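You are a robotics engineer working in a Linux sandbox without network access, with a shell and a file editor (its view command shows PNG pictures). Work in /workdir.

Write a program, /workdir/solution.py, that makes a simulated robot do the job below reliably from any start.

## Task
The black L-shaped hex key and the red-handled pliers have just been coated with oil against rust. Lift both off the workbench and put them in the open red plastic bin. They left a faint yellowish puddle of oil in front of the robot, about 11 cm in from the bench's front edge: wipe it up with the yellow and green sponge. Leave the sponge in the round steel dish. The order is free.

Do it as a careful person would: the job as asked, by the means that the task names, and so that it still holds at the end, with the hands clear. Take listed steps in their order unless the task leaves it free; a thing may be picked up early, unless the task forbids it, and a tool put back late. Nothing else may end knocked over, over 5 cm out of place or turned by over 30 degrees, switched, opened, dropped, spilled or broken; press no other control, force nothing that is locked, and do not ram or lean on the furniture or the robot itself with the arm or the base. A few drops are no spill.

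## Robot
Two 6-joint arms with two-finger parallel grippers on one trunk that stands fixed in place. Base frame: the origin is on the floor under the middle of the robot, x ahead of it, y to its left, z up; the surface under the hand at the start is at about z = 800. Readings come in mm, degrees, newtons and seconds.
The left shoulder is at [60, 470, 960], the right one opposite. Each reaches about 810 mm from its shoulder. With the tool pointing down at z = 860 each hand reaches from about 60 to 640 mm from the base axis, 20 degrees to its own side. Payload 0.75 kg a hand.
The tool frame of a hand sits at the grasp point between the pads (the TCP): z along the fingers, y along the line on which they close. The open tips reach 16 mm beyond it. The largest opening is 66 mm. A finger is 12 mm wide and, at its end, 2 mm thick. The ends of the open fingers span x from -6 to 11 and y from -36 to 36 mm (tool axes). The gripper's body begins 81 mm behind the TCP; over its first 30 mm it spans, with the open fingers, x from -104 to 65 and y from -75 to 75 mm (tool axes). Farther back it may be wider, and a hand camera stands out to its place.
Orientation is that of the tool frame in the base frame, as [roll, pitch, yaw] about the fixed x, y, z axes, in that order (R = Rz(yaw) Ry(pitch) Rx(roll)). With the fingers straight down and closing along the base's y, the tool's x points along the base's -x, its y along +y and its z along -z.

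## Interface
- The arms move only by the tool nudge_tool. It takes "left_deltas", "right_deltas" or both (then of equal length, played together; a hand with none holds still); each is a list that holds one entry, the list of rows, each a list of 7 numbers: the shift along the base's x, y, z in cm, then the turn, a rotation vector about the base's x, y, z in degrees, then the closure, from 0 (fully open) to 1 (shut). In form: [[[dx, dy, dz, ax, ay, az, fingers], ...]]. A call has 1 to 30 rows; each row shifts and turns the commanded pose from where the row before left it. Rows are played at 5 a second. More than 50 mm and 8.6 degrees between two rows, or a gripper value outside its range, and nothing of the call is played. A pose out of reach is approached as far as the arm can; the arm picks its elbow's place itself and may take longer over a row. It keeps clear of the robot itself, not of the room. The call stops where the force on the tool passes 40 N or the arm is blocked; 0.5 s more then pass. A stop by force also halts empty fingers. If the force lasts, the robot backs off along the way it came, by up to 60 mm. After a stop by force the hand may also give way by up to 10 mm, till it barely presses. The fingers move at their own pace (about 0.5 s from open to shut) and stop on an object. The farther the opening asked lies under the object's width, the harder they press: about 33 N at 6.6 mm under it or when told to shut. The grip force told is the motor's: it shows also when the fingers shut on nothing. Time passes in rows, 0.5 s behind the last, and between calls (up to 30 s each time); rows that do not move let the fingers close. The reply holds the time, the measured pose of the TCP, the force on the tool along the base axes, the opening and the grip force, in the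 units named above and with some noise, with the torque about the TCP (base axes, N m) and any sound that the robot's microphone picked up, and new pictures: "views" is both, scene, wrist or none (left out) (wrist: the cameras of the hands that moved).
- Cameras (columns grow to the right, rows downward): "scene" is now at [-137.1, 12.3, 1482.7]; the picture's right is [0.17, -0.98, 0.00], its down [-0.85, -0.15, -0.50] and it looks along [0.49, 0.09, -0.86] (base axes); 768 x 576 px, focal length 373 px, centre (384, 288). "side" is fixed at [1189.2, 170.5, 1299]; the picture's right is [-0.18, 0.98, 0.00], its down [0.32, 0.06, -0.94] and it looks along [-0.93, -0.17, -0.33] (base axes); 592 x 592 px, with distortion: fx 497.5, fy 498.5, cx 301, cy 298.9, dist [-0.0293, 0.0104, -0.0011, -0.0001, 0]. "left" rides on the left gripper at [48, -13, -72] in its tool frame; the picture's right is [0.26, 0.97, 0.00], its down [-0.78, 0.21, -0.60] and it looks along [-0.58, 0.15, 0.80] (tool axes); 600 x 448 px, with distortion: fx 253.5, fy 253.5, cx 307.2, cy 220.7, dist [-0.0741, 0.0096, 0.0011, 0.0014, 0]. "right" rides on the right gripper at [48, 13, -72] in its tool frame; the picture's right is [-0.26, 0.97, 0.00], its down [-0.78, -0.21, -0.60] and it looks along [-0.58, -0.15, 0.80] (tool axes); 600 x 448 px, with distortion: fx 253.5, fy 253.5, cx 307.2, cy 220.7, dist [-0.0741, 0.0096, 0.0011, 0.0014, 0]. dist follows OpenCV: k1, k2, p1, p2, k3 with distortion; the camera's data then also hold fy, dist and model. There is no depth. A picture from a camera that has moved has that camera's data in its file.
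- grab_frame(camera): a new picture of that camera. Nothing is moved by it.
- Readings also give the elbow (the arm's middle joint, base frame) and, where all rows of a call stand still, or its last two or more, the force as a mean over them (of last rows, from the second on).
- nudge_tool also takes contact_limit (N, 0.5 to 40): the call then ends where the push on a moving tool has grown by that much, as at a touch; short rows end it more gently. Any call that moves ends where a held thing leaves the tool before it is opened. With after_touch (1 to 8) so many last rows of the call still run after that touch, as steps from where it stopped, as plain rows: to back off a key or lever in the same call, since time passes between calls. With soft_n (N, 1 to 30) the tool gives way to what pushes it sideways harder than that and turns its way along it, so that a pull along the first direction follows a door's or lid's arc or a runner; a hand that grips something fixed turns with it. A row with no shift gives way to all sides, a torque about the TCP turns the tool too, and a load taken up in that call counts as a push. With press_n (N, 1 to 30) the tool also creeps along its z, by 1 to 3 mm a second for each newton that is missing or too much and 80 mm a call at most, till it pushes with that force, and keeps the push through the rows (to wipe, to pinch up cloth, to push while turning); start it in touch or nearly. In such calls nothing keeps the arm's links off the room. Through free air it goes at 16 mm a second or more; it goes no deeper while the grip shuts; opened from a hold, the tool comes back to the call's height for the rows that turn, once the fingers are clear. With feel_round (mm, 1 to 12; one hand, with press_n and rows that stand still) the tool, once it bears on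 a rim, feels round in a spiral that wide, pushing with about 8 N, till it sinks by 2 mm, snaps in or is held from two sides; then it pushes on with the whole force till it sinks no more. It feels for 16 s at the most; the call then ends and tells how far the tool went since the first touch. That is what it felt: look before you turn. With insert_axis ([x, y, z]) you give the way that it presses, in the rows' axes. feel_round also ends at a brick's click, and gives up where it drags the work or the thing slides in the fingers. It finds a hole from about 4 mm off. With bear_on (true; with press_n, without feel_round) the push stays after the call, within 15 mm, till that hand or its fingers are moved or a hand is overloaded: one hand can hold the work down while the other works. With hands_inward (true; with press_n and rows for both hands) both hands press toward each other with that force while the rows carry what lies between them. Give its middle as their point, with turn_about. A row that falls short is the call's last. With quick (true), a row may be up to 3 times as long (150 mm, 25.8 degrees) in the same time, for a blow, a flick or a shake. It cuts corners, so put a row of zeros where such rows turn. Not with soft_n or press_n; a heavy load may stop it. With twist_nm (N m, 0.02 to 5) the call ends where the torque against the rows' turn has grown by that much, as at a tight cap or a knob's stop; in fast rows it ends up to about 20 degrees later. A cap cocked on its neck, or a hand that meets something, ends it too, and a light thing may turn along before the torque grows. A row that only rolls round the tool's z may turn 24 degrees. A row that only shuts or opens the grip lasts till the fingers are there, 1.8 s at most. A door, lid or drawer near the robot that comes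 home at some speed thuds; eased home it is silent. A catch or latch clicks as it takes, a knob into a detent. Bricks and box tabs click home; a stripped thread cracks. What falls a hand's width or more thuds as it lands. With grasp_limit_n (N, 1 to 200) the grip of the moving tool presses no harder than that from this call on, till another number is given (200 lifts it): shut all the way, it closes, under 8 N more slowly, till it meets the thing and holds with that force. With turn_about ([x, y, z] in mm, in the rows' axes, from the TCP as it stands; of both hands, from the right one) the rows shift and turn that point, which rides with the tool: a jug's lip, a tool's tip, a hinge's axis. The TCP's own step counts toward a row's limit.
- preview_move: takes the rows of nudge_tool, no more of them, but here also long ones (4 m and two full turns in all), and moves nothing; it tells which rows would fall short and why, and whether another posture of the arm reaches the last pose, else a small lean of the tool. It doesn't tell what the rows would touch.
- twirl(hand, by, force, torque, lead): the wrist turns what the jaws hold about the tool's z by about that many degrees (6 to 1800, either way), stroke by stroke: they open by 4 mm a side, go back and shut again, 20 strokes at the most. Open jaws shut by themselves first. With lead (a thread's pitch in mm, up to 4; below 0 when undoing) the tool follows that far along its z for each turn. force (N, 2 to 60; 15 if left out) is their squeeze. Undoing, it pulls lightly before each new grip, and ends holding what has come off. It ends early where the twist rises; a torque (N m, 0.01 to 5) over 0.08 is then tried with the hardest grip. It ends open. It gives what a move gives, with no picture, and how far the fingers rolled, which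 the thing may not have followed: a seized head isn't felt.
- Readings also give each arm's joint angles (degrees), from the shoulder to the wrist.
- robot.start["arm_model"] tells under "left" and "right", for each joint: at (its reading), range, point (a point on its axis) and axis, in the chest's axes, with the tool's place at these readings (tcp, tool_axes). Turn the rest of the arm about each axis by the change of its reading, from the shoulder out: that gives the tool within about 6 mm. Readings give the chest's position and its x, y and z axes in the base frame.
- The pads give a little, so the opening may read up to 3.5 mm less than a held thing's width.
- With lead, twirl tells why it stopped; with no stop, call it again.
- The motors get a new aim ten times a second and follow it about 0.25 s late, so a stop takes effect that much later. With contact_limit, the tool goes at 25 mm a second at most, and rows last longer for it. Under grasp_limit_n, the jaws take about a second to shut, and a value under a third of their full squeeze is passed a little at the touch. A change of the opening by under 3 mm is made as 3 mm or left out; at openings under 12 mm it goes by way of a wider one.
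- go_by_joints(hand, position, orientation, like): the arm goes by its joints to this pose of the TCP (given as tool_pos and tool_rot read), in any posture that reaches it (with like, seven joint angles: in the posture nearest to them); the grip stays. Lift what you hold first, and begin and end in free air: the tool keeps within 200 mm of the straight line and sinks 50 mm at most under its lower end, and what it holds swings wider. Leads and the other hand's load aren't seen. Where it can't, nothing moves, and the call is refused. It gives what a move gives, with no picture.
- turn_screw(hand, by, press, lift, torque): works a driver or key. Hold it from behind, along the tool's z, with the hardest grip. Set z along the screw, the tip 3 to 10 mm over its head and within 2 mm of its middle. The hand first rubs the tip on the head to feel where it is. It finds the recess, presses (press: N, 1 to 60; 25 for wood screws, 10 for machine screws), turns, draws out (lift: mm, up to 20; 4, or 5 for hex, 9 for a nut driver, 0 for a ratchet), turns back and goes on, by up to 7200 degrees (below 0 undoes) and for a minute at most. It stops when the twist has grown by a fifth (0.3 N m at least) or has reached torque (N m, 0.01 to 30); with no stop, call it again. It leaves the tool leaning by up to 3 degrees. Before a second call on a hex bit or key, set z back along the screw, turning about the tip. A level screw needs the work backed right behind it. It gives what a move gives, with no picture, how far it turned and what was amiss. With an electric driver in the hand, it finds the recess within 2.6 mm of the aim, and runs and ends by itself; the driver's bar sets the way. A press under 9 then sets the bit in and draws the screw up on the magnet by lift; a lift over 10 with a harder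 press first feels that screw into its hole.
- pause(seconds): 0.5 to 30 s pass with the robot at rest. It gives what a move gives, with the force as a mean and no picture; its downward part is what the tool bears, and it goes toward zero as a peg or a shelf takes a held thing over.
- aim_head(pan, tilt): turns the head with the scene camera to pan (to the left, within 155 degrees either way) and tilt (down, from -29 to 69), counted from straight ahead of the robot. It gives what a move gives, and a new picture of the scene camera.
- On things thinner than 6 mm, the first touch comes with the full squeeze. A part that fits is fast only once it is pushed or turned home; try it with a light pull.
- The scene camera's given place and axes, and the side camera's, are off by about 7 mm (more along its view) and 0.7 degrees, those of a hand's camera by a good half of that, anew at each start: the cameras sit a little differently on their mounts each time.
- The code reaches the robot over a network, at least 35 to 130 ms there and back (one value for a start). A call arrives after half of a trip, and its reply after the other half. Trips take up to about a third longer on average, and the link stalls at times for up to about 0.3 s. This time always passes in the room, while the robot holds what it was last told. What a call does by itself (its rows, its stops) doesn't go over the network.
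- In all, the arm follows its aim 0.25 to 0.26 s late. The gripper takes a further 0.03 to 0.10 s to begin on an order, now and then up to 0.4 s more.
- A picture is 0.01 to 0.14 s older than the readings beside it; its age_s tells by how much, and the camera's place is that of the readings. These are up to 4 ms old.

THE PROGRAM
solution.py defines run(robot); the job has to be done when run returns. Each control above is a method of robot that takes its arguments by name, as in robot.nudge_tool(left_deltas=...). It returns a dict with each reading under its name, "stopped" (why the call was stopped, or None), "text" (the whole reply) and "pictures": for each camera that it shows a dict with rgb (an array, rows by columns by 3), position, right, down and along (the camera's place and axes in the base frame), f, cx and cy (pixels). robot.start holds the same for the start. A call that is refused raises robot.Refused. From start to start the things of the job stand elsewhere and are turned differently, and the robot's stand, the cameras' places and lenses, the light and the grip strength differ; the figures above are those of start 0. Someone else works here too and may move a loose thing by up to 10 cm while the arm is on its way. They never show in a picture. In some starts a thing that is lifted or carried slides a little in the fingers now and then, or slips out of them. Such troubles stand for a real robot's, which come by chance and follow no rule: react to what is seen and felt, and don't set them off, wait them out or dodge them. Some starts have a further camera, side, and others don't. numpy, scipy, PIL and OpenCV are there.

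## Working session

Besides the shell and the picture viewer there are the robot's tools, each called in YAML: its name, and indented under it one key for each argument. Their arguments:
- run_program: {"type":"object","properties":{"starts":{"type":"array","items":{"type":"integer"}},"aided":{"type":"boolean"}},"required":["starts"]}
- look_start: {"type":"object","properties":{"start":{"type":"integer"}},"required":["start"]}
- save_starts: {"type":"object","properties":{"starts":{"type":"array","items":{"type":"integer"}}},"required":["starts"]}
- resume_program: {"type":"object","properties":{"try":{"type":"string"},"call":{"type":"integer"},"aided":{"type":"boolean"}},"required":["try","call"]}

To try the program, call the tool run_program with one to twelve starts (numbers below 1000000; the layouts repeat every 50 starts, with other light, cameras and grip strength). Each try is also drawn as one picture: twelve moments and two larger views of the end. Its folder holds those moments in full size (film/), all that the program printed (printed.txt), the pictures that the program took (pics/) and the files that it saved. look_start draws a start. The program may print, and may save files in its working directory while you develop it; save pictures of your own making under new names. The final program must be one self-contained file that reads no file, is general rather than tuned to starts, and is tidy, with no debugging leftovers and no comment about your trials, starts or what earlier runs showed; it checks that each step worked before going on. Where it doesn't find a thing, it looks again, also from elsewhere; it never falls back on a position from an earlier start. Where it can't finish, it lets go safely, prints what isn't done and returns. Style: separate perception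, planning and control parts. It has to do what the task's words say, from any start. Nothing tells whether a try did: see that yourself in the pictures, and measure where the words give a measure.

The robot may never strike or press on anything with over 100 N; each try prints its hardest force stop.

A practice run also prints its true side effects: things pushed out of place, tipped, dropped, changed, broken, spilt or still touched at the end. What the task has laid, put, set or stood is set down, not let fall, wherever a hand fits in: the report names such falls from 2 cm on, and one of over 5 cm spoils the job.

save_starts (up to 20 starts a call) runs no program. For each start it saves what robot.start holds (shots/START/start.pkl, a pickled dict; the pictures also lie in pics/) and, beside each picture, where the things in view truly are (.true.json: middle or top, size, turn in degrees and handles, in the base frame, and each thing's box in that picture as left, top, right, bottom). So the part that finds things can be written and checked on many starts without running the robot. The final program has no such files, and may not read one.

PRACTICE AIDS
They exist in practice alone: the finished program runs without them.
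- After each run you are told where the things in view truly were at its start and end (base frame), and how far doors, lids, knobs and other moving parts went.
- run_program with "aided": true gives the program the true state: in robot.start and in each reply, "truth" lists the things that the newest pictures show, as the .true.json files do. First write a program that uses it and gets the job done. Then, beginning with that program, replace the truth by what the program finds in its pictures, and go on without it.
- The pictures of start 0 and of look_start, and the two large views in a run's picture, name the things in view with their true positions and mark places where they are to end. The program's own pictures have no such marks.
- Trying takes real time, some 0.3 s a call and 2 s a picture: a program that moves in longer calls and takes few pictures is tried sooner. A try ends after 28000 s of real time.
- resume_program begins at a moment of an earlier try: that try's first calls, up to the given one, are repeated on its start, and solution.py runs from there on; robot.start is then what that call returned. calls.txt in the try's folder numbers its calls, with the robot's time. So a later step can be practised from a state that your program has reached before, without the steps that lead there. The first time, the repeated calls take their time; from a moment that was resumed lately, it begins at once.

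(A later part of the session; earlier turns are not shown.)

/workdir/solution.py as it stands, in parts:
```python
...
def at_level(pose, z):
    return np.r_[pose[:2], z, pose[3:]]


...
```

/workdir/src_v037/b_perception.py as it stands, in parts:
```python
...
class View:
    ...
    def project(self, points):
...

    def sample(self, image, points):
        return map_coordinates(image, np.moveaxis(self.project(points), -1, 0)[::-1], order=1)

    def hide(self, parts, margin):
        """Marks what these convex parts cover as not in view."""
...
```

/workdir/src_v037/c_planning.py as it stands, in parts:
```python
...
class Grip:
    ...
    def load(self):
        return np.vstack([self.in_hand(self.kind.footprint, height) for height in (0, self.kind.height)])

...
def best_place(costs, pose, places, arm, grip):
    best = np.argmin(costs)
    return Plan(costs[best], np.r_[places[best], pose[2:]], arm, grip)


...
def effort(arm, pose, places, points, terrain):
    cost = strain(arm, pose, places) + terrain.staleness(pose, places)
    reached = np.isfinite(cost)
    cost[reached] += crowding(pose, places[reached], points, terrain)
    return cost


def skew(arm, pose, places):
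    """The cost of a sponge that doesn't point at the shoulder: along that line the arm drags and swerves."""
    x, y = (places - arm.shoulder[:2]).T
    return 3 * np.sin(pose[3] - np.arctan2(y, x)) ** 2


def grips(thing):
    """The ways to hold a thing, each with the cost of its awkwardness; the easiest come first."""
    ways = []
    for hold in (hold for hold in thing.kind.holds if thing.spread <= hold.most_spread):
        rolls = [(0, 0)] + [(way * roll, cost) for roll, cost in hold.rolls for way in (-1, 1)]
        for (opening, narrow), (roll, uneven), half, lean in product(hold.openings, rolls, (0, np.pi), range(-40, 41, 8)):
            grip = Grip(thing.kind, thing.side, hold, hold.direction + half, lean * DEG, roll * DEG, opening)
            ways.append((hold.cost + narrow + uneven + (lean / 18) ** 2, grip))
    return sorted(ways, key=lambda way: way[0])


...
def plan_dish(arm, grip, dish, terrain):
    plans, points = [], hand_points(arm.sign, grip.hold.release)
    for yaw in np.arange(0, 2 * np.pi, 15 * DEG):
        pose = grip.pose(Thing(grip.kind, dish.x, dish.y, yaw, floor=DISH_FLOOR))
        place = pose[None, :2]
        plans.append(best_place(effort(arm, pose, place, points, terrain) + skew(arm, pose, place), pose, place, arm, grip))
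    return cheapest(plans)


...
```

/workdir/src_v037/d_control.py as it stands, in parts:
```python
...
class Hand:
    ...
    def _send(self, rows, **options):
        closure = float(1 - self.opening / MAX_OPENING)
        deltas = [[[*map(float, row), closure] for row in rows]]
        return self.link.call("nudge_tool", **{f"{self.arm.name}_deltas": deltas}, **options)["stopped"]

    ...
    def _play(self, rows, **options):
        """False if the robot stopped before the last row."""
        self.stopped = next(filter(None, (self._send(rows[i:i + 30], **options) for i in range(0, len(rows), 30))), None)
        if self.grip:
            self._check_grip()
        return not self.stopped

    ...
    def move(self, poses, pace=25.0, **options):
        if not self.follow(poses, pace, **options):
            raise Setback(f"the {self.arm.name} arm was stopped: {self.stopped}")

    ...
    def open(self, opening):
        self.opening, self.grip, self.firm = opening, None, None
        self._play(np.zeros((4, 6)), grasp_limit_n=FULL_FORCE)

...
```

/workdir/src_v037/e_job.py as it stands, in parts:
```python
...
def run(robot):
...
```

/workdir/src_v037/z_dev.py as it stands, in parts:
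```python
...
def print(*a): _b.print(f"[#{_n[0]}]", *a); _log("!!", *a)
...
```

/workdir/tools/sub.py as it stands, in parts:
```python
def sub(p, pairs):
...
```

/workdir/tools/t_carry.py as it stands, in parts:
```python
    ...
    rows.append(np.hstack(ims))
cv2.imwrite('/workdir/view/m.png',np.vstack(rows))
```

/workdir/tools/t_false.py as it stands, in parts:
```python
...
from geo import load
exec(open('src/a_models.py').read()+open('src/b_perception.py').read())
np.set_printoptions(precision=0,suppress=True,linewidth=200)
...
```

```bash
cd /workdir && sed -n 1390,1810p solution.py; awk 'length > 120 {print FILENAME": "FNR": "length}' solution.py
```

```text
# ======================================================================================
# The job
# ======================================================================================

class Worker:
    """Keeps track of the bench, and takes, carries and sets down things with the two hands."""

    def __init__(self, robot):
        self.link = Link(robot)
        self.hands = {arm: Hand(self.link, arm) for arm in (LEFT, RIGHT)}
        self.things = {}        # what is known to stand on the bench
        self.in_bin = set()
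        self.ruled_out = []     # what the head camera took for a thing and a close look didn't
        self.tried = []         # the poses that the hands have gone for
        self.head_error, self.reference = np.zeros(6), None
        self.edge, self.clutter = PLATFORM_EDGE, np.zeros(GROUND.shape, np.float32)

    # ---- looking ---------------------------------------------------------------------

    def holder(self, kind):
        return next((hand for hand in self.hands.values() if hand.grip and hand.grip.kind == kind), None)

    def terrain(self, without=None):
        things = [thing for kind, thing in self.things.items() if kind != without]
        return Terrain(self.edge, self.clutter, things, self.tried)

    def head_view(self):
        view = View(self.link.head_picture())
        view.position, view.axes = view.position + self.head_error[:3], turned(self.head_error[3:]) @ view.axes
        for hand in self.hands.values():
            view.hide(hand.solids(), 8)
        return view

    def resting(self, view, thing):
        """The sponge lies higher in the dish than on the bench, which shifts it in a picture."""
        if thing.kind != SPONGE or DISH not in self.things:
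            return thing
        floor = DISH_FLOOR * (self.things[DISH].distance(thing.xy) < -25)
        return thing if floor == thing.floor else refine(view, replace(thing, floor=floor))

    def survey(self):
        """Looks over the bench with the head camera; True if anything has moved."""
        view, before = self.head_view(), dict(self.things)
        for kind in (BIN, SPONGE, DISH, PLIERS, KEY):
            if kind in self.in_bin or self.holder(kind):
                continue
            known = self.things.pop(kind, None)
            thing = follow_up(view, kind, known)
            if thing and (thing is known or not any(
                    other.kind == kind and thing.shift_from(other) < 25 for other in self.ruled_out)):
                self.things[kind] = self.resting(view, thing)
                view.hide(self.things[kind].solids() if kind in (BIN, SPONGE) else [], 1)
        if DISH not in self.things and SPONGE in self.things and sponge_in_dish(before):
            x, y = before[DISH].xy + self.things[SPONGE].xy - before[SPONGE].xy    # the sponge masks its shine
            self.things[DISH] = replace(before[DISH], x=x, y=y)
        return self.things != before

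    def aim_head(self, pan, tilt):
        """Turns the head, and finds with the hands' cameras how far its camera's given place is off."""
        self.link.call("aim_head", pan=pan, tilt=tilt)
        self.head_error = np.zeros(6)
        head = self.head_view()
        looks = [(hand.look(head), hand.shift) for hand in self.hands.values()]
        self.head_error = mount_error(head, [(view, shift) for view, shift in looks if view.registered])
        for hand in self.hands.values():
            hand.shift = np.zeros(3)

    def map_bench(self):
        """Takes the head picture that all later ones are compared with."""
        self.park_all()
        for pan, tilt in ((0, 50), (20, 55), (-20, 55), (0, 45)):
            self.aim_head(pan, tilt)
            self.things.clear()
            self.survey()
            if BIN in self.things:
                break
        reference = self.head_view()
        for thing in self.things.values():
            reference.hide(thing.solids(), 3)
        self.edge = front_edge(reference)
        self.clutter, self.reference = map_clutter(reference, self.edge), reference

    def look(self, hand, into_bin=False):
        view = hand.look(self.reference)
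        if BIN in self.things and not into_bin:
            view.hide(self.things[BIN].solids(), 4)
        return view

    def look_closely(self, hand, kind, tolerance):
        """Takes the thing's place from the hand's camera."""
        view = self.look(hand)
        known = self.things.pop(kind)
        thing = track(view, known, known.xy, 120)
        if not thing:
            self.ruled_out.append(known)
            raise Setback(f"a close look didn't show the {kind.name}")
        self.things[kind] = thing = self.resting(view, thing)
        if thing.shift_from(known) > tolerance:
            raise Setback(f"a close look showed the {kind.name} elsewhere")
        return thing

    def look_into_bin(self, hand, kind):
        if shows_in_bin(self.look(hand, into_bin=True), kind, self.things[BIN]):
            self.in_bin.add(kind)

    def hand_over(self, spot):
        """Brings a hand's camera over the spot."""
        arm, pose = plan_viewpoint(spot)
        hand = self.hands[arm]
        if not hand.grip:
            hand.opening = MAX_OPENING
        self.travel(hand, pose, pose[2])
        return hand

    def step_back(self):
        self.park_all()
        self.survey()

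    def search(self, kind):
        """Looks for a thing with the head, then with the hands' cameras from place to place."""
        self.step_back()
        for spot in search_spots(self.things.get(BIN)):
            if kind in self.things or kind in self.in_bin or kind is BIN:
                break
            hand = self.hand_over(spot)
            if kind in (KEY, PLIERS) and BIN in self.things and self.things[BIN].distance(spot) < 0:
                self.look_into_bin(hand, kind)
                continue
            view = self.look(hand)
            if thing := find(view, kind, spot, 180):
                self.things[kind] = self.resting(view, thing)
        if kind not in self.things and kind not in self.in_bin:
            self.ruled_out.clear()
            raise Impasse(f"the {kind.name} can't be found")

    def locate(self, kind):
        if kind not in self.things:
            self.search(kind)
        return self.things.get(kind)

    def inspect_oil(self):
        self.step_back()
        return oil_film([self.head_view() for _ in range(2)], self.things.values())

    def inspect_oil_closely(self, spot):
        film = oil_film([self.look(self.hand_over(spot))], self.things.values())
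        return film * (np.linalg.norm(OIL.points - spot, axis=-1) < 130)

    # ---- moving ----------------------------------------------------------------------

    def park(self, hand):
        """Out of the other arm's way and out of the head camera's."""
        spot = hand.arm.parking
        if np.linalg.norm(hand.pose[:3] - spot[:3]) > 50:
            route = plan_route(hand.arm, hand.pose, spot, hand.points, self.terrain(), BENCH + 170)
            hand.lift(route[0][2])
            hand.move([at_level(pose, z) for pose, z in zip(route, np.linspace(route[0][2], spot[2], len(route)))][1:], 40)

    def park_all(self):
        for hand in self.hands.values():
            self.park(hand)

    def travel(self, hand, goal, least):
        """Goes to over the goal, no lower than the level least."""
        self.park(self.hands[hand.arm.other])
        route = plan_route(hand.arm, hand.pose, goal, hand.points, self.terrain(), least)
        hand.lift(route[0][2])
        hand.move(route[1:], 25 if hand.grip else 35)

    def hover(self, hand, goal, height):
        """Goes to over the goal and makes sure that nothing has moved meanwhile."""
        self.travel(hand, goal, goal[2] + height)
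        if self.survey():
            raise Setback("something on the bench has moved")
        self.tried.append(goal)

    def close_in(self, plan):
        """Brings the open fingers to just over the thing, looking at it on the way; returns where it lies."""
        hand, grip, kind = self.hands[plan.arm], plan.grip, plan.grip.kind
        hand.opening = MAX_OPENING
        self.hover(hand, grip.pose(self.things[kind]), 100)
        thing = self.look_closely(hand, kind, 14)
        hand.opening = grip.opening
        for height in (45, 16):
            hand.descend(grip.pose(thing), thing.top + height, 8)
            thing = self.look_closely(hand, kind, 10)
        return thing

    def take(self, plan):
        hand, grip, thing = self.hands[plan.arm], plan.grip, self.close_in(plan)
        goal = grip.pose(thing)
        if thing.kind == SPONGE and thing.kind is not SPONGE_ON_EDGE:
            self.straddle(hand, goal, thing.top)
        else:
            hand.descend(goal, thing.top + 5, 6, 1.5)
            hand.descend(goal, goal[2] - 10, 22)    # the bench is felt for: heights from pictures are less sure
        if abs(grip.roll) > 6 * DEG:                # the lower finger rises as it closes
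            hand.open(grip.hold.widths[1] + 2)
            hand.sink(goal, hand.pose[2] - 8)
        if not hand.take_hold(grip):
            self.let_go(hand, grip)
            raise Setback(f"the fingers missed the {thing.kind.name}")
        del self.things[thing.kind]
        hand.lift(hand.pose[2] + 20)

    def straddle(self, hand, goal, top):
        """The sponge all but fills the open fingers, so they go in a little way and centre it first."""
        goal = goal + np.r_[orientation(goal)[:, 1] * hand.aside, 0, 0, 0]
        hand.descend(goal, top + 5, 6, 1.2)
        hand.descend(goal, top - 7, 8)
        hand.open(MAX_OPENING - 8)
        hand.open(MAX_OPENING)
        for level in (hand.pose[2], goal[2]):
            hand.sink(hand.pose, level)
            if side := denting_finger(self.look(hand), hand.pose):
                hand.aside = np.clip(hand.aside + 1.3 * side, -4, 4)
                self.leave_sponge(hand)
                raise Setback("a finger landed on the sponge")

    def rise_freely(self, hand, floor):
        """Lifts the open hand in two steps; False as soon as the sponge shows to come along."""
        for height in (58, 85):
            hand.lift(BENCH + floor + height)
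            if sponge_hangs(self.look(hand), hand.pose, floor):
                return False
        return True

    def leave_sponge(self, hand):
        """Takes the open hand off the sponge. If that is caught in it, it is pressed down and let go anew."""
        spot = hand.pose
        floor = DISH_FLOOR * (DISH in self.things and self.things[DISH].distance(spot) < 0)
        for _ in range(6):
            if self.rise_freely(hand, floor):
                return
            hand.sink(spot, BENCH + floor + 2)
            hand.shut(FLAT_HOLD.force)
            hand.open_rising(MAX_OPENING)

    def let_go(self, hand, grip):
        if grip.kind == SPONGE:
            hand.open_rising(grip.hold.release)
            self.leave_sponge(hand)
        else:
            hand.open(grip.hold.release)

    def lower_load(self, hand, goal):
        """Brings the load to just over the goal."""
        self.hover(hand, goal, 45)
        self.look(hand)
        hand.descend(goal, goal[2] + 28, 8, 3)
        if self.survey():
            raise Setback("something on the bench has moved")

    def set_down(self, plan):
        """Lowers the load as far as it goes and lets go; returns where it should lie."""
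        hand = self.hands[plan.arm]
        self.lower_load(hand, plan.pose)
        beyond = 0 if plan.grip.kind == SPONGE else 12
        hand.descend(plan.pose, plan.pose[2] - beyond, beyond + 14)
        thing = plan.grip.thing_at(hand.pose)
        self.let_go(hand, plan.grip)
        return thing

    def put_aside(self, hand):
        """Sets the load down on a free place nearby, to be taken anew."""
        kind = hand.grip.kind
        plan = plan_rest(hand.arm, hand.grip, self.terrain(), hand.pose[:2])
        self.things[kind] = self.set_down(need(plan, f"there is no place for the {kind.name}"))

    def wipe(self, plan):
        hand, first = self.hands[plan.arm], plan.pose[0, 0]
        self.lower_load(hand, first)
        hand.descend(first, first[2] - 2, 14)
        stops = 0
        for start, end in [*plan.pose] * 3:
            for goal in (start, end, start):
                if stops < 6:
                    stops += hand.rub(goal)

    def withdraw(self):
        """Sets down whatever is still held and takes both hands clear."""
        for hand in self.hands.values():
            for _ in range(3):
                with suppress(Setback):
                    if hand.grip:
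                        self.put_aside(hand)
                    self.park(hand)


def need(plan, complaint):
    if not plan:
        raise Impasse(complaint)
    return plan


def sponge_in_dish(things):
    return SPONGE in things and DISH in things and np.linalg.norm(things[SPONGE].xy - things[DISH].xy) < 28


class Job:
    def __init__(self, robot):
        self.worker = Worker(robot)
        self.drippers = []      # the tools where they first lay
        self.puddle, self.strength = None, 0.0
        self.oil = None         # points that are still to be wiped
        self.wiped = False

    def persist(self, done, step, *arguments):
        """Repeats a step, each time from what is known by then, till it is done or hopeless."""
        patience = 24
        while not done() and patience > 0:
            patience -= 1
            try:
                step(*arguments)
            except Setback as setback:
                print(f"Looking again: {setback}.")
                if isinstance(setback, Impasse):
                    patience -= 8
                    with suppress(Setback):
                        self.worker.step_back()
        return done()

    # ---- the tools -------------------------------------------------------------------

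    def stow(self, kind):
        worker = self.worker
        box, hand = worker.locate(BIN), worker.holder(kind)
        if not hand:
            if worker.locate(kind):
                plan = plan_stowing(worker.things[kind], box, worker.terrain(kind))
                worker.take(need(plan, f"the {kind.name} can't be reached"))
            return
        plan = hand.firm and plan_delivery(hand.arm, hand.grip, box, worker.terrain(), hand.pose[:2])
        if not plan:
            worker.put_aside(hand)
        elif box.distance(plan.pose) > 0:
            worker.things[kind] = worker.set_down(plan)
        else:
            worker.set_down(plan)
            hand.lift(BENCH + 160)
            worker.look_into_bin(hand, kind)
            if kind not in worker.in_bin:
                worker.look_into_bin(worker.hand_over(box.xy), kind)

    # ---- the oil and the sponge ------------------------------------------------------

    def find_oil(self):
        """Looks for the puddle with the head, then from close by."""
        expected = np.array([self.worker.edge + OIL_INSET, 0.0])
        puddle, strength = find_puddle(self.worker.inspect_oil(), expected, self.drippers)
        for spot in [thing.xy for thing in self.drippers] + [expected]:
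            if strength < FAINTEST_OIL:
                closer = find_puddle(self.worker.inspect_oil_closely(spot), expected, self.drippers)
                puddle, strength = closer if closer[1] > 2 * FAINTEST_OIL else (puddle, strength)
        self.puddle, self.strength, self.oil = puddle, strength, OIL.points[widened(puddle, 8)]

    def check_oil(self):
        rest = oil_left(self.worker.inspect_oil(), self.puddle, self.strength)
        self.wiped = self.strength > FAINTEST_OIL and not rest.any()
        self.oil = OIL.points[widened(rest, 15)] if rest.any() else None

    def use_sponge(self):
        worker = self.worker
        dish, hand = worker.locate(DISH), worker.holder(SPONGE)
        if not hand:
            plan = plan_sponging(worker.locate(SPONGE), self.oil, dish, worker.terrain(SPONGE))
            worker.take(need(plan, "the sponge can't be taken and used"))
        elif not hand.firm:
            worker.put_aside(hand)
        elif self.oil is not None:
            worker.wipe(need(plan_wipe(hand.arm, hand.grip, self.oil, worker.terrain()), "the oil can't be reached"))
            self.oil = None
        else:
            plan = need(plan_dish(hand.arm, hand.grip, dish, worker.terrain()), "the dish can't be reached")
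            worker.things[SPONGE] = replace(worker.set_down(plan), floor=DISH_FLOOR)
            worker.look_closely(hand, SPONGE, np.inf)

    def sponge_done(self):
        return self.oil is None and sponge_in_dish(self.worker.things)

    def clean(self):
        """Wipes the puddle and puts the sponge in the dish, and again while any oil shows."""
        self.persist(lambda: self.puddle is not None, self.find_oil)
        for _ in range(4):
            if self.sponge_done() or not self.persist(self.sponge_done, self.use_sponge):
                break
            with suppress(Setback):
                self.check_oil()
        self.oil = None
        self.persist(self.sponge_done, self.use_sponge)

    def carry_out(self):
        worker = self.worker
        if self.persist(lambda: worker.reference is not None, worker.map_bench):
            self.drippers = [worker.things[kind] for kind in (PLIERS, KEY) if kind in worker.things]
            for kind in (KEY, PLIERS, KEY):
                if not self.persist(lambda: kind in worker.in_bin, self.stow, kind):
                    worker.withdraw()
            self.clean()

    def undone(self):
        left = [f"the {kind.name} in the bin" for kind in (KEY, PLIERS) if kind not in self.worker.in_bin]
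        left += ["the oil wiped up"] * (not self.wiped)
        return left + ["the sponge in the dish"] * (not sponge_in_dish(self.worker.things))


def run(robot):
    job = Job(robot)
    for stage in (job.carry_out, job.worker.withdraw):
        try:
            stage()
        except (ArithmeticError, AttributeError, LookupError, TypeError, ValueError, cv2.error) as fault:
            print(f"Stopped by a fault: {fault!r}.")
    undone = job.undone()
    print("Not done: " + ", ".join(undone) + "." if undone else "Done.")
solution.py: 1022: 122
solution.py: 1107: 124
solution.py: 1283: 121
solution.py: 1548: 123
```

```bash
cd /workdir && cat > /tmp/ed.py <<'P'
import sys
sys.path.insert(0,'tools')
from sub import sub
sub('src/c_planning.py',[
("""        for (opening, narrow), (roll, uneven), half, lean in product(hold.openings, rolls, (0, np.pi), range(-40, 41, 8)):
""","""        leans = range(-40, 41, 8)
        for (opening, narrow), (roll, uneven), half, lean in product(hold.openings, rolls, (0, np.pi), leans):
"""),
("""        plans.append(best_place(effort(arm, pose, place, points, terrain) + skew(arm, pose, place), pose, place, arm, grip))
""","""        cost = effort(arm, pose, place, points, terrain) + skew(arm, pose, place)
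        plans.append(best_place(cost, pose, place, arm, grip))
""")])
sub('src/d_control.py',[
("""        self.stopped = next(filter(None, (self._send(rows[i:i + 30], **options) for i in range(0, len(rows), 30))), None)
""","""        stops = (self._send(rows[i:i + 30], **options) for i in range(0, len(rows), 30))
        self.stopped = next(filter(None, stops), None)
""")])
sub('src/e_job.py',[
("""            hand.move([at_level(pose, z) for pose, z in zip(route, np.linspace(route[0][2], spot[2], len(route)))][1:], 40)
""","""            levels = np.linspace(route[0][2], spot[2], len(route))
            hand.move([at_level(pose, z) for pose, z in zip(route, levels)][1:], 40)
""")])
P
python /tmp/ed.py && ./build.sh && awk 'length > 120' solution.py | wc -l && python - <<'P'
import ast,re
s=open('/workdir/solution.py').read()
t=ast.parse(s)
names=set()
for n in ast.walk(t):
    if isinstance(n,(ast.FunctionDef,ast.ClassDef)): names.add(n.name)
for n in t.body:
    if isinstance(n,ast.Assign):
        for x in ast.walk(n.targets[0]):
            if isinstance(x,ast.Name): names.add(x.id)
    if isinstance(n,(ast.Import,ast.ImportFrom)):
        for a in n.names: names.add(a.asname or a.name)
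for k in sorted(names):
    if len(re.findall(r'\b'+k+r'\b',s))<2: print('unused',k)
P
grep -n "open(\|truth\|pickle\|import os" solution.py; cp -r src src_v040; cp solution.py solution_v040.py
```

```text
0
unused __bool__
unused __eq__
unused __hash__
unused sample
1364:    def open(self, opening):
1372:        self.open(opening)
1593:            hand.open(grip.hold.widths[1] + 2)
1606:        hand.open(MAX_OPENING - 8)
1607:        hand.open(MAX_OPENING)
1639:            hand.open(grip.hold.release)
```

```bash
cd /workdir && cat > /tmp/ed.py <<'P'
import sys
sys.path.insert(0,'tools')
from sub import sub
sub('src/b_perception.py',[
("""    def sample(self, image, points):
        return map_coordinates(image, np.moveaxis(self.project(points), -1, 0)[::-1], order=1)

""","")])
P
python /tmp/ed.py && ./build.sh && grep -n "\.sample(" solution.py src/z_dev.py; rm -rf src_v040; cp -r src src_v040; cp solution.py solution_v040.py
```

```text
(no output)
```

run_program:
  starts: [30,31,32,33,34]

```text
start 30: the program ran to its end; ended at 476 s after 336 calls; force stops 0; side effects: none; picture: runs/040_start30/film.png
truly, at the start (base frame, mm): hex key middle [459.0, -41.0, 805.0], turned -40.0 degrees; parts bin middle [385.0, 152.0, 862.0], turned 180.0 degrees; pliers middle [401.0, -138.0, 808.0], turned 0.0 degrees; sponge middle [264.0, -221.0, 816.0]; steel parts dish middle [490.0, -300.0, 821.0], turned -90.0 degrees; new pump inlet nut middle [611.0, -157.0, 937.0], turned to -0.0 degrees (shut 0.0, open 360.0); right washer wheel middle [635.0, 387.0, 953.0], turned to 0.0 degrees (shut 0.0, open 360.0); hose coupler middle [693.0, 646.0, 1169.0], turned -135.0 degrees
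truly, at the end (base frame, mm): hex key middle [384.0, 218.0, 809.0], turned -14.0 degrees; parts bin middle [356.0, 195.0, 862.0], turned 179.0 degrees; pliers middle [348.0, 206.0, 816.0], turned -90.0 degrees; sponge middle [495.0, -300.0, 830.0]; steel parts dish middle [490.0, -300.0, 821.0], turned -90.0 degrees; right washer wheel middle [635.0, 387.0, 953.0], turned to 0.0 degrees (shut 0.0, open 360.0); new pump inlet nut middle [611.0, -157.0, 937.0], turned to -0.0 degrees (shut 0.0, open 360.0)
truly, parts that move: new pump inlet nut turns from 0 (shut) to 360 (open) degrees: -0 at the start, -0 to -0 on the way, -0 at the end; right washer wheel turns from 0 (shut) to 360 (open) degrees: 0 at the start, 0 to 0 on the way, 0 at the end; new pump soap barb slides from 0 (shut) to 0 (open) mm: 0 at the start, 0 to 0 on the way, 0 at the end
Looking again: something on the bench has moved.
Done.

start 31: the program ran to its end; ended at 576 s after 414 calls; force stops 3, the hardest at 40 N; side effects: none; picture: runs/040_start31/film.png
truly, at the start (base frame, mm): hex key middle [559.0, 68.0, 805.0], turned 15.0 degrees; parts bin middle [373.0, 336.0, 862.0], turned 64.0 degrees; pliers middle [442.0, -30.0, 808.0], turned 2.0 degrees; sponge middle [358.0, -183.0, 816.0]; steel parts dish middle [519.0, -303.0, 821.0], turned 81.0 degrees; new pump inlet nut middle [661.0, -57.0, 937.0], turned to -0.0 degrees (shut 0.0, open 360.0)
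truly, at the end (base frame, mm): hex key middle [372.0, 343.0, 809.0], turned 4.0 degrees; parts bin middle [373.0, 336.0, 862.0], turned 64.0 degrees; pliers middle [381.0, 343.0, 817.0], turned 154.0 degrees; sponge middle [521.0, -306.0, 830.0]; steel parts dish middle [519.0, -303.0, 821.0], turned 81.0 degrees
truly, parts that move: new pump inlet nut turns from 0 (shut) to 360 (open) degrees: -0 at the start, -0 to -0 on the way, -0 at the end; new pump soap barb slides from 0 (shut) to 0 (open) mm: 0 at the start, 0 to 0 on the way, 0 at the end; right washer wheel turns from 0 (shut) to 360 (open) degrees: 0 at the start, 0 to 0 on the way, 0 at the end
Looking again: the pliers slipped out of the fingers.
Looking again: a close look showed the pliers elsewhere.
Done.

start 32: the program ran to its end; ended at 429 s after 297 calls; force stops 0; side effects: none; picture: runs/040_start32/film.png
truly, at the start (base frame, mm): hex key middle [465.0, 62.0, 805.0], turned -31.0 degrees; parts bin middle [325.0, 397.0, 862.0], turned 128.0 degrees; pliers middle [401.0, -38.0, 808.0], turned 0.0 degrees; sponge middle [296.0, -173.0, 816.0]; steel parts dish middle [458.0, -223.0, 821.0], turned 103.0 degrees; new pump inlet nut middle [611.0, -57.0, 937.0], turned to -0.0 degrees (shut 0.0, open 360.0)
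truly, at the end (base frame, mm): hex key middle [333.0, 409.0, 809.0], turned 68.0 degrees; parts bin middle [325.0, 397.0, 862.0], turned 128.0 degrees; pliers middle [338.0, 409.0, 817.0], turned -143.0 degrees; sponge middle [463.0, -225.0, 830.0]; steel parts dish middle [458.0, -223.0, 821.0], turned 103.0 degrees; right washer wheel middle [636.0, 486.0, 953.0], turned to 0.0 degrees (shut 0.0, open 360.0)
truly, parts that move: new pump inlet nut turns from 0 (shut) to 360 (open) degrees: -0 at the start, -0 to -0 on the way, -0 at the end; right washer wheel turns from 0 (shut) to 360 (open) degrees: 0 at the start, 0 to 0 on the way, 0 at the end; new pump soap barb slides from 0 (shut) to 0 (open) mm: 0 at the start, 0 to 0 on the way, 0 at the end; oil filler neck slides from 0 (shut) to 0 (open) mm: -0 at the start, -0 to -0 on the way, -0 at the end
Done.

start 33: the program ran to its end; ended at 486 s after 366 calls; force stops 0; side effects: none; picture: runs/040_start33/film.png
truly, at the start (base frame, mm): hex key middle [537.0, 57.0, 805.0], turned -102.0 degrees; parts bin middle [362.0, 244.0, 862.0], turned -40.0 degrees; pliers middle [430.0, -77.0, 808.0], turned -152.0 degrees; sponge middle [351.0, -298.0, 816.0]; steel parts dish middle [528.0, -268.0, 821.0], turned -94.0 degrees; hose coupler middle [743.0, 696.0, 1169.0], turned -135.0 degrees; new pump inlet nut middle [661.0, -107.0, 937.0], turned to -0.0 degrees (shut 0.0, open 360.0); pump bolt middle [645.0, 738.0, 806.0], turned -138.0 degrees; right washer wheel middle [685.0, 437.0, 953.0], turned to 0.0 degrees (shut 0.0, open 360.0)
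truly, at the end (base frame, mm): hex key middle [438.0, 211.0, 809.0], turned -100.0 degrees; parts bin middle [444.0, 235.0, 862.0], turned -39.0 degrees; pliers middle [443.0, 219.0, 821.0], turned 50.0 degrees; sponge middle [532.0, -269.0, 830.0]; steel parts dish middle [528.0, -268.0, 821.0], turned -94.0 degrees
truly, parts that move: new pump inlet nut turns from 0 (shut) to 360 (open) degrees: -0 at the start, -0 to -0 on the way, -0 at the end; right washer wheel turns from 0 (shut) to 360 (open) degrees: 0 at the start, 0 to 0 on the way, 0 at the end; new pump soap barb slides from 0 (shut) to 0 (open) mm: 0 at the start, 0 to 0 on the way, 0 at the end
Looking again: something on the bench has moved.
Done.

start 34: the program ran to its end; ended at 844 s after 676 calls; force stops 0; side effects: none; picture: runs/040_start34/film.png
truly, at the start (base frame, mm): hex key middle [544.0, 162.0, 805.0], turned -13.0 degrees; parts bin middle [323.0, 252.0, 862.0], turned -179.0 degrees; pliers middle [389.0, -31.0, 808.0], turned 85.0 degrees; sponge middle [254.0, -180.0, 816.0]; steel parts dish middle [474.0, -215.0, 821.0], turned 3.0 degrees; new pump inlet nut middle [611.0, -57.0, 937.0], turned to -0.0 degrees (shut 0.0, open 360.0); socket middle [615.0, 108.0, 813.0], turned -75.0 degrees
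truly, at the end (base frame, mm): hex key middle [318.0, 248.0, 809.0], turned 120.0 degrees; parts bin middle [324.0, 251.0, 862.0], turned -179.0 degrees; pliers middle [328.0, 254.0, 819.0], turned 91.0 degrees; sponge middle [480.0, -217.0, 830.0]; steel parts dish middle [474.0, -215.0, 821.0], turned 3.0 degrees; right washer wheel middle [636.0, 486.0, 953.0], turned to 0.0 degrees (shut 0.0, open 360.0)
truly, parts that move: new pump inlet nut turns from 0 (shut) to 360 (open) degrees: -0 at the start, -0 to -0 on the way, -0 at the end; right washer wheel turns from 0 (shut) to 360 (open) degrees: 0 at the start, 0 to 0 on the way, 0 at the end; new pump soap barb slides from 0 (shut) to 0 (open) mm: 0 at the start, 0 to 0 on the way, 0 at the end
Looking again: a finger landed on the sponge.
Looking again: the sponge slid in the fingers.
Looking again: the sponge slid in the fingers.
Looking again: the sponge slid in the fingers.
Looking again: a finger landed on the sponge.
Done.
```

View /workdir/runs/040_start30/film.png

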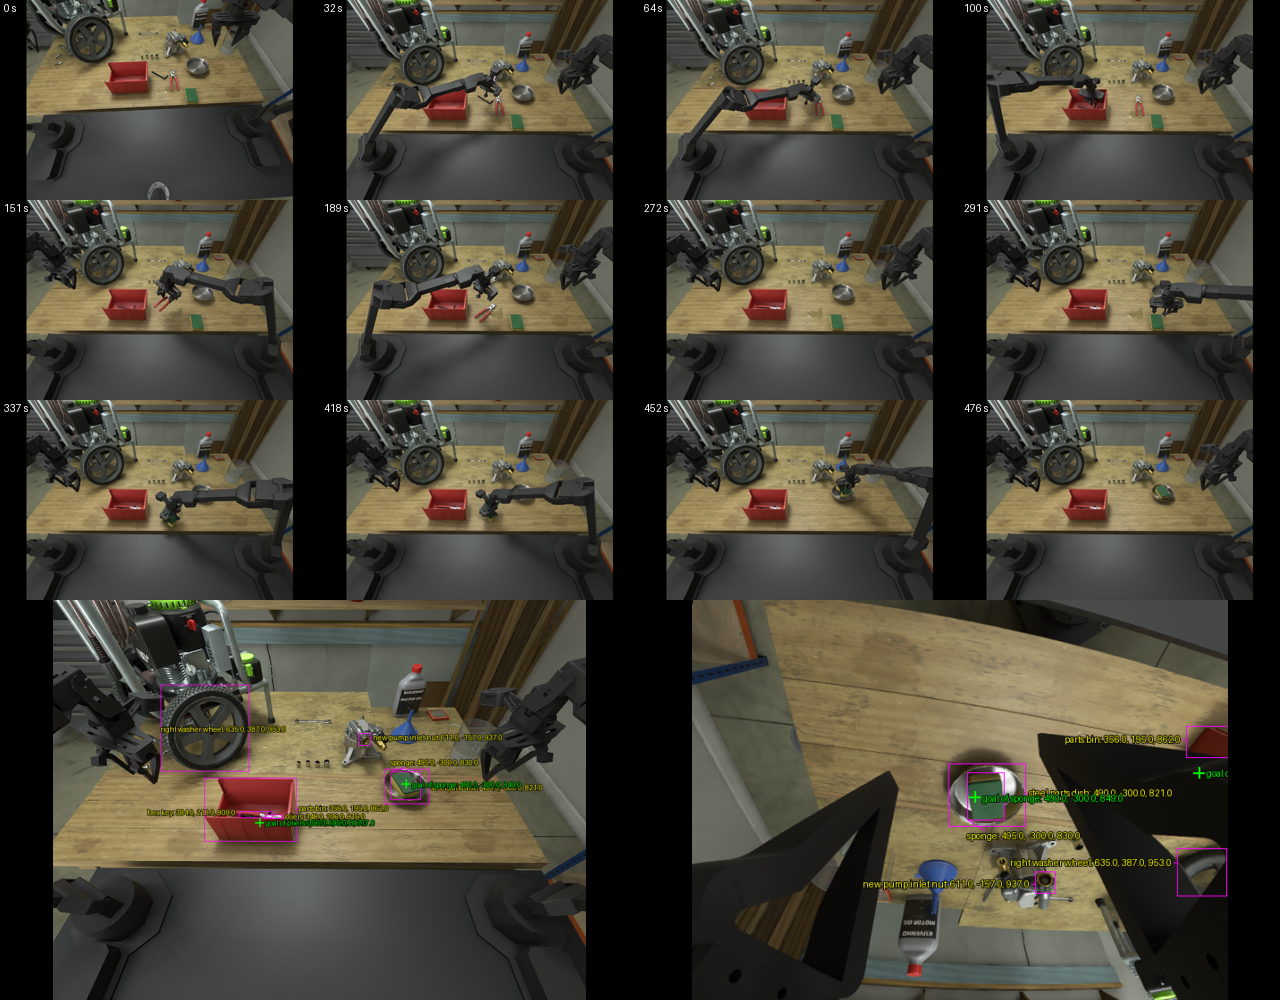

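View /workdir/runs/040_start31/film.png

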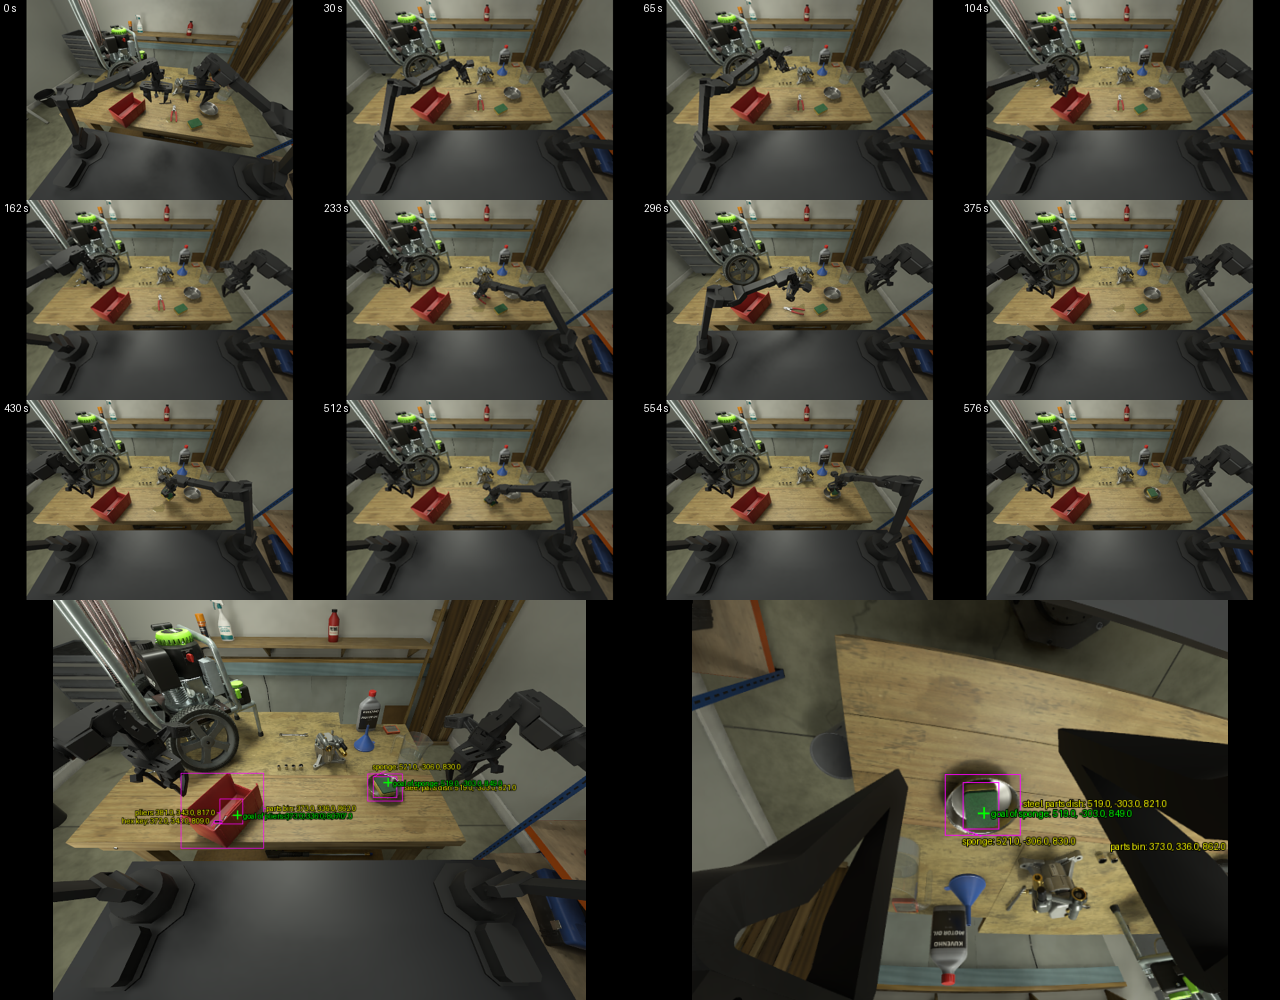

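```bash
cd /workdir; ls runs/040_start30 runs/040_start30/film; ls runs/040_start30/pics | tail -12
```

```text
runs/040_start30:
calls.txt
film
film.png
pics
printed.txt
solution.py

runs/040_start30/film:
00_0s.png
01_32s.png
02_64s.png
03_100s.png
04_151s.png
05_189s.png
06_272s.png
07_291s.png
08_337s.png
09_418s.png
10_452s.png
11_476s.png
366_right.json
366_right.png
368_right.json
368_right.png
369_right.json
369_right.png
372_scene.json
372_scene.png
373_scene.json
373_scene.png
374_scene.json
374_scene.png
```

```bash
cd /workdir; cat runs/040_start30/pics/374_scene.json; echo; grep -n "grab_frame\|press_n" runs/040_start30/calls.txt | cut -c1-140 | sed -n '1,60p' | head -50; ls runs/040_start30/pics | grep scene.png | tr '\n' ' '; ls tools
```

```text
{"position": [-124.8, 0.1, 1495.9], "right": [0.0014, -1.0, 0.0], "down": [-0.7661, -0.0011, -0.6427], "along": [0.6427, 0.0009, -0.7661], "f": 369.8, "cx": 384.0, "cy": 288.0, "age_s": 0.05}
4:4 4.5 s grab_frame
7:7 7.2 s grab_frame
8:8 10.0 s grab_frame
10:10 21.9 s grab_frame
12:12 32.5 s grab_frame
43:43 71.1 s grab_frame
59:59 88.6 s grab_frame
75:75 113.8 s grab_frame
106:106 151.2 s grab_frame
116:116 161.2 s grab_frame
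132:132 189.2 s grab_frame
167:167 235.6 s grab_frame
186:186 255.0 s grab_frame
197:197 271.7 s grab_frame
198:198 272.8 s grab_frame
199:199 273.0 s grab_frame
201:201 291.4 s grab_frame
233:233 329.9 s grab_frame
240:240 337.4 s grab_frame
304:304 442.0 s grab_frame
314:314 452.1 s grab_frame
334:334 474.5 s grab_frame
335:335 475.7 s grab_frame
336:336 475.9 s grab_frame
000_scene.png 003_scene.png 004_scene.png 007_scene.png 008_scene.png 011_scene.png 014_scene.png 052_scene.png 071_scene.png 091_scene.png 127_scene.png 138_scene.png 156_scene.png 195_scene.png 215_scene.png 227_scene.png 228_scene.png 229_scene.png 232_scene.png 266_scene.png 273_scene.png 342_scene.png 352_scene.png 372_scene.png 373_scene.png 374_scene.png brief.sh
dev.py
entries.py
geo.py
hp.py
kin.py
lg.sh
lifts.py
mont.py
reg.py
rv.py
sinkstat.py
sub.py
t1.py
t2.py
t3.py
t_bias.py
t_bias2.py
t_bin.py
t_cal.py
t_carry.py
t_choice.py
t_clutter.py
t_dent.py
t_dent2.py
t_dent3.py
t_false.py
t_find.py
t_force.py
t_hand.py
t_hang.py
t_inbin.py
t_key.py
t_mask.py
t_mc.py
t_moves.py
t_oil.py
t_oil2.py
t_oil3.py
t_plan.py
t_reg.py
t_reg2.py
t_roll.py
t_shape.py
t_solid.py
t_tip.py
t_tip2.py
t_touch.py
```

```bash
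cd /workdir; cat > tools/oilcheck.py <<'P'
"""oilcheck.py run... : head picture just before the wiping and at the end, from above, plain and as yellowness."""
import sys,glob,json,os,numpy as np,cv2
from PIL import Image
def top(f):
    c=json.load(open(f[:-4]+'.json')); im=np.array(Image.open(f).convert('RGB')).astype(np.float32)
    x,y=np.meshgrid(np.arange(620,200,-1.5),np.arange(260,-260,-1.5),indexing='ij')
    p=np.stack([x,y,0*x+800],-1)-c['position']; s=p@np.array([c['right'],c['down'],c['along']]).T
    u=(s[...,0]/s[...,2]*c['f']+c['cx']).astype(np.float32); v=(s[...,1]/s[...,2]*c['f']+c['cy']).astype(np.float32)
    return cv2.remap(im,u,v,cv2.INTER_CUBIC).clip(0,255)
def yellow(t):
    b=np.log(cv2.GaussianBlur(t,(0,0),2)+4); d=b[...,1]-b[...,2]; d-=np.median(d)
    return np.repeat(np.clip(128+d*900,0,255)[...,None],3,-1)
rows=[]
for r in sys.argv[1:]:
    fs=sorted(glob.glob(f'runs/{r}/pics/*_scene.png'),key=lambda f:int(os.path.basename(f).split('_')[0]))
    n=[int(os.path.basename(f).split('_')[0]) for f in fs]
    trip=[i for i in range(len(n)-2) if n[i+2]-n[i]==2 and n[i]>20]
    a,b=[(top(fs[i+1])+top(fs[i+2]))/2 for i in (trip[0],trip[-1])]
    row=np.hstack([a,yellow(a),b,yellow(b)]).astype(np.uint8).copy()
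    cv2.putText(row,f'{r} before {n[trip[0]]} / end {n[trip[-1]]} of {n[-1]}',(4,16),0,0.5,(255,255,255),1)
    rows.append(row)
Image.fromarray(np.vstack(rows)).save('view/m.png')
P
python tools/oilcheck.py 040_start3{0,1,2,3,4}
```

```text
(no output)
```

View /workdir/view/m.png

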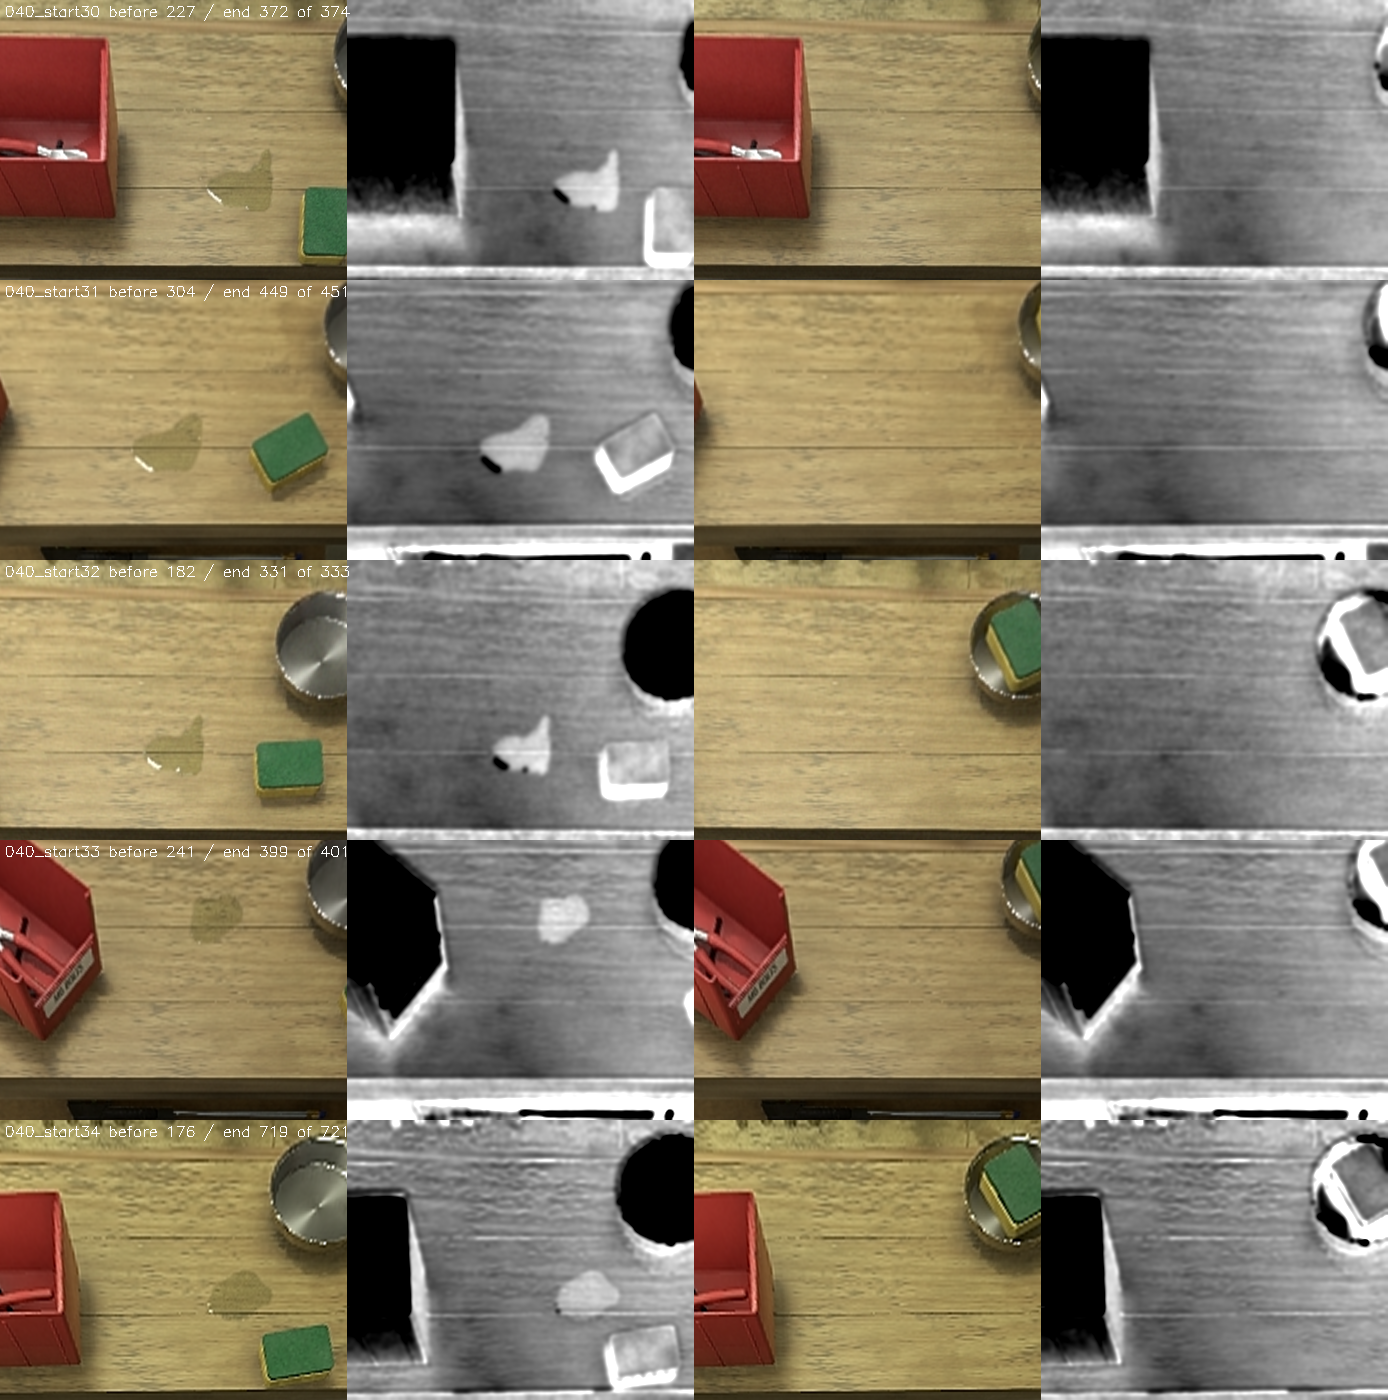

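```bash
cd /workdir; python - <<'P'
from PIL import Image
ims=[Image.open(f'runs/040_start{s}/film.png').crop((0,600,1280,1000)) for s in (32,33,34)]
m=Image.new('RGB',(1280,1200))
for i,im in enumerate(ims): m.paste(im,(0,400*i))
m.save('view/m2.png')
P
grep -n "stopped\|force" runs/040_start31/calls.txt | head
```

```text
(no output)
```

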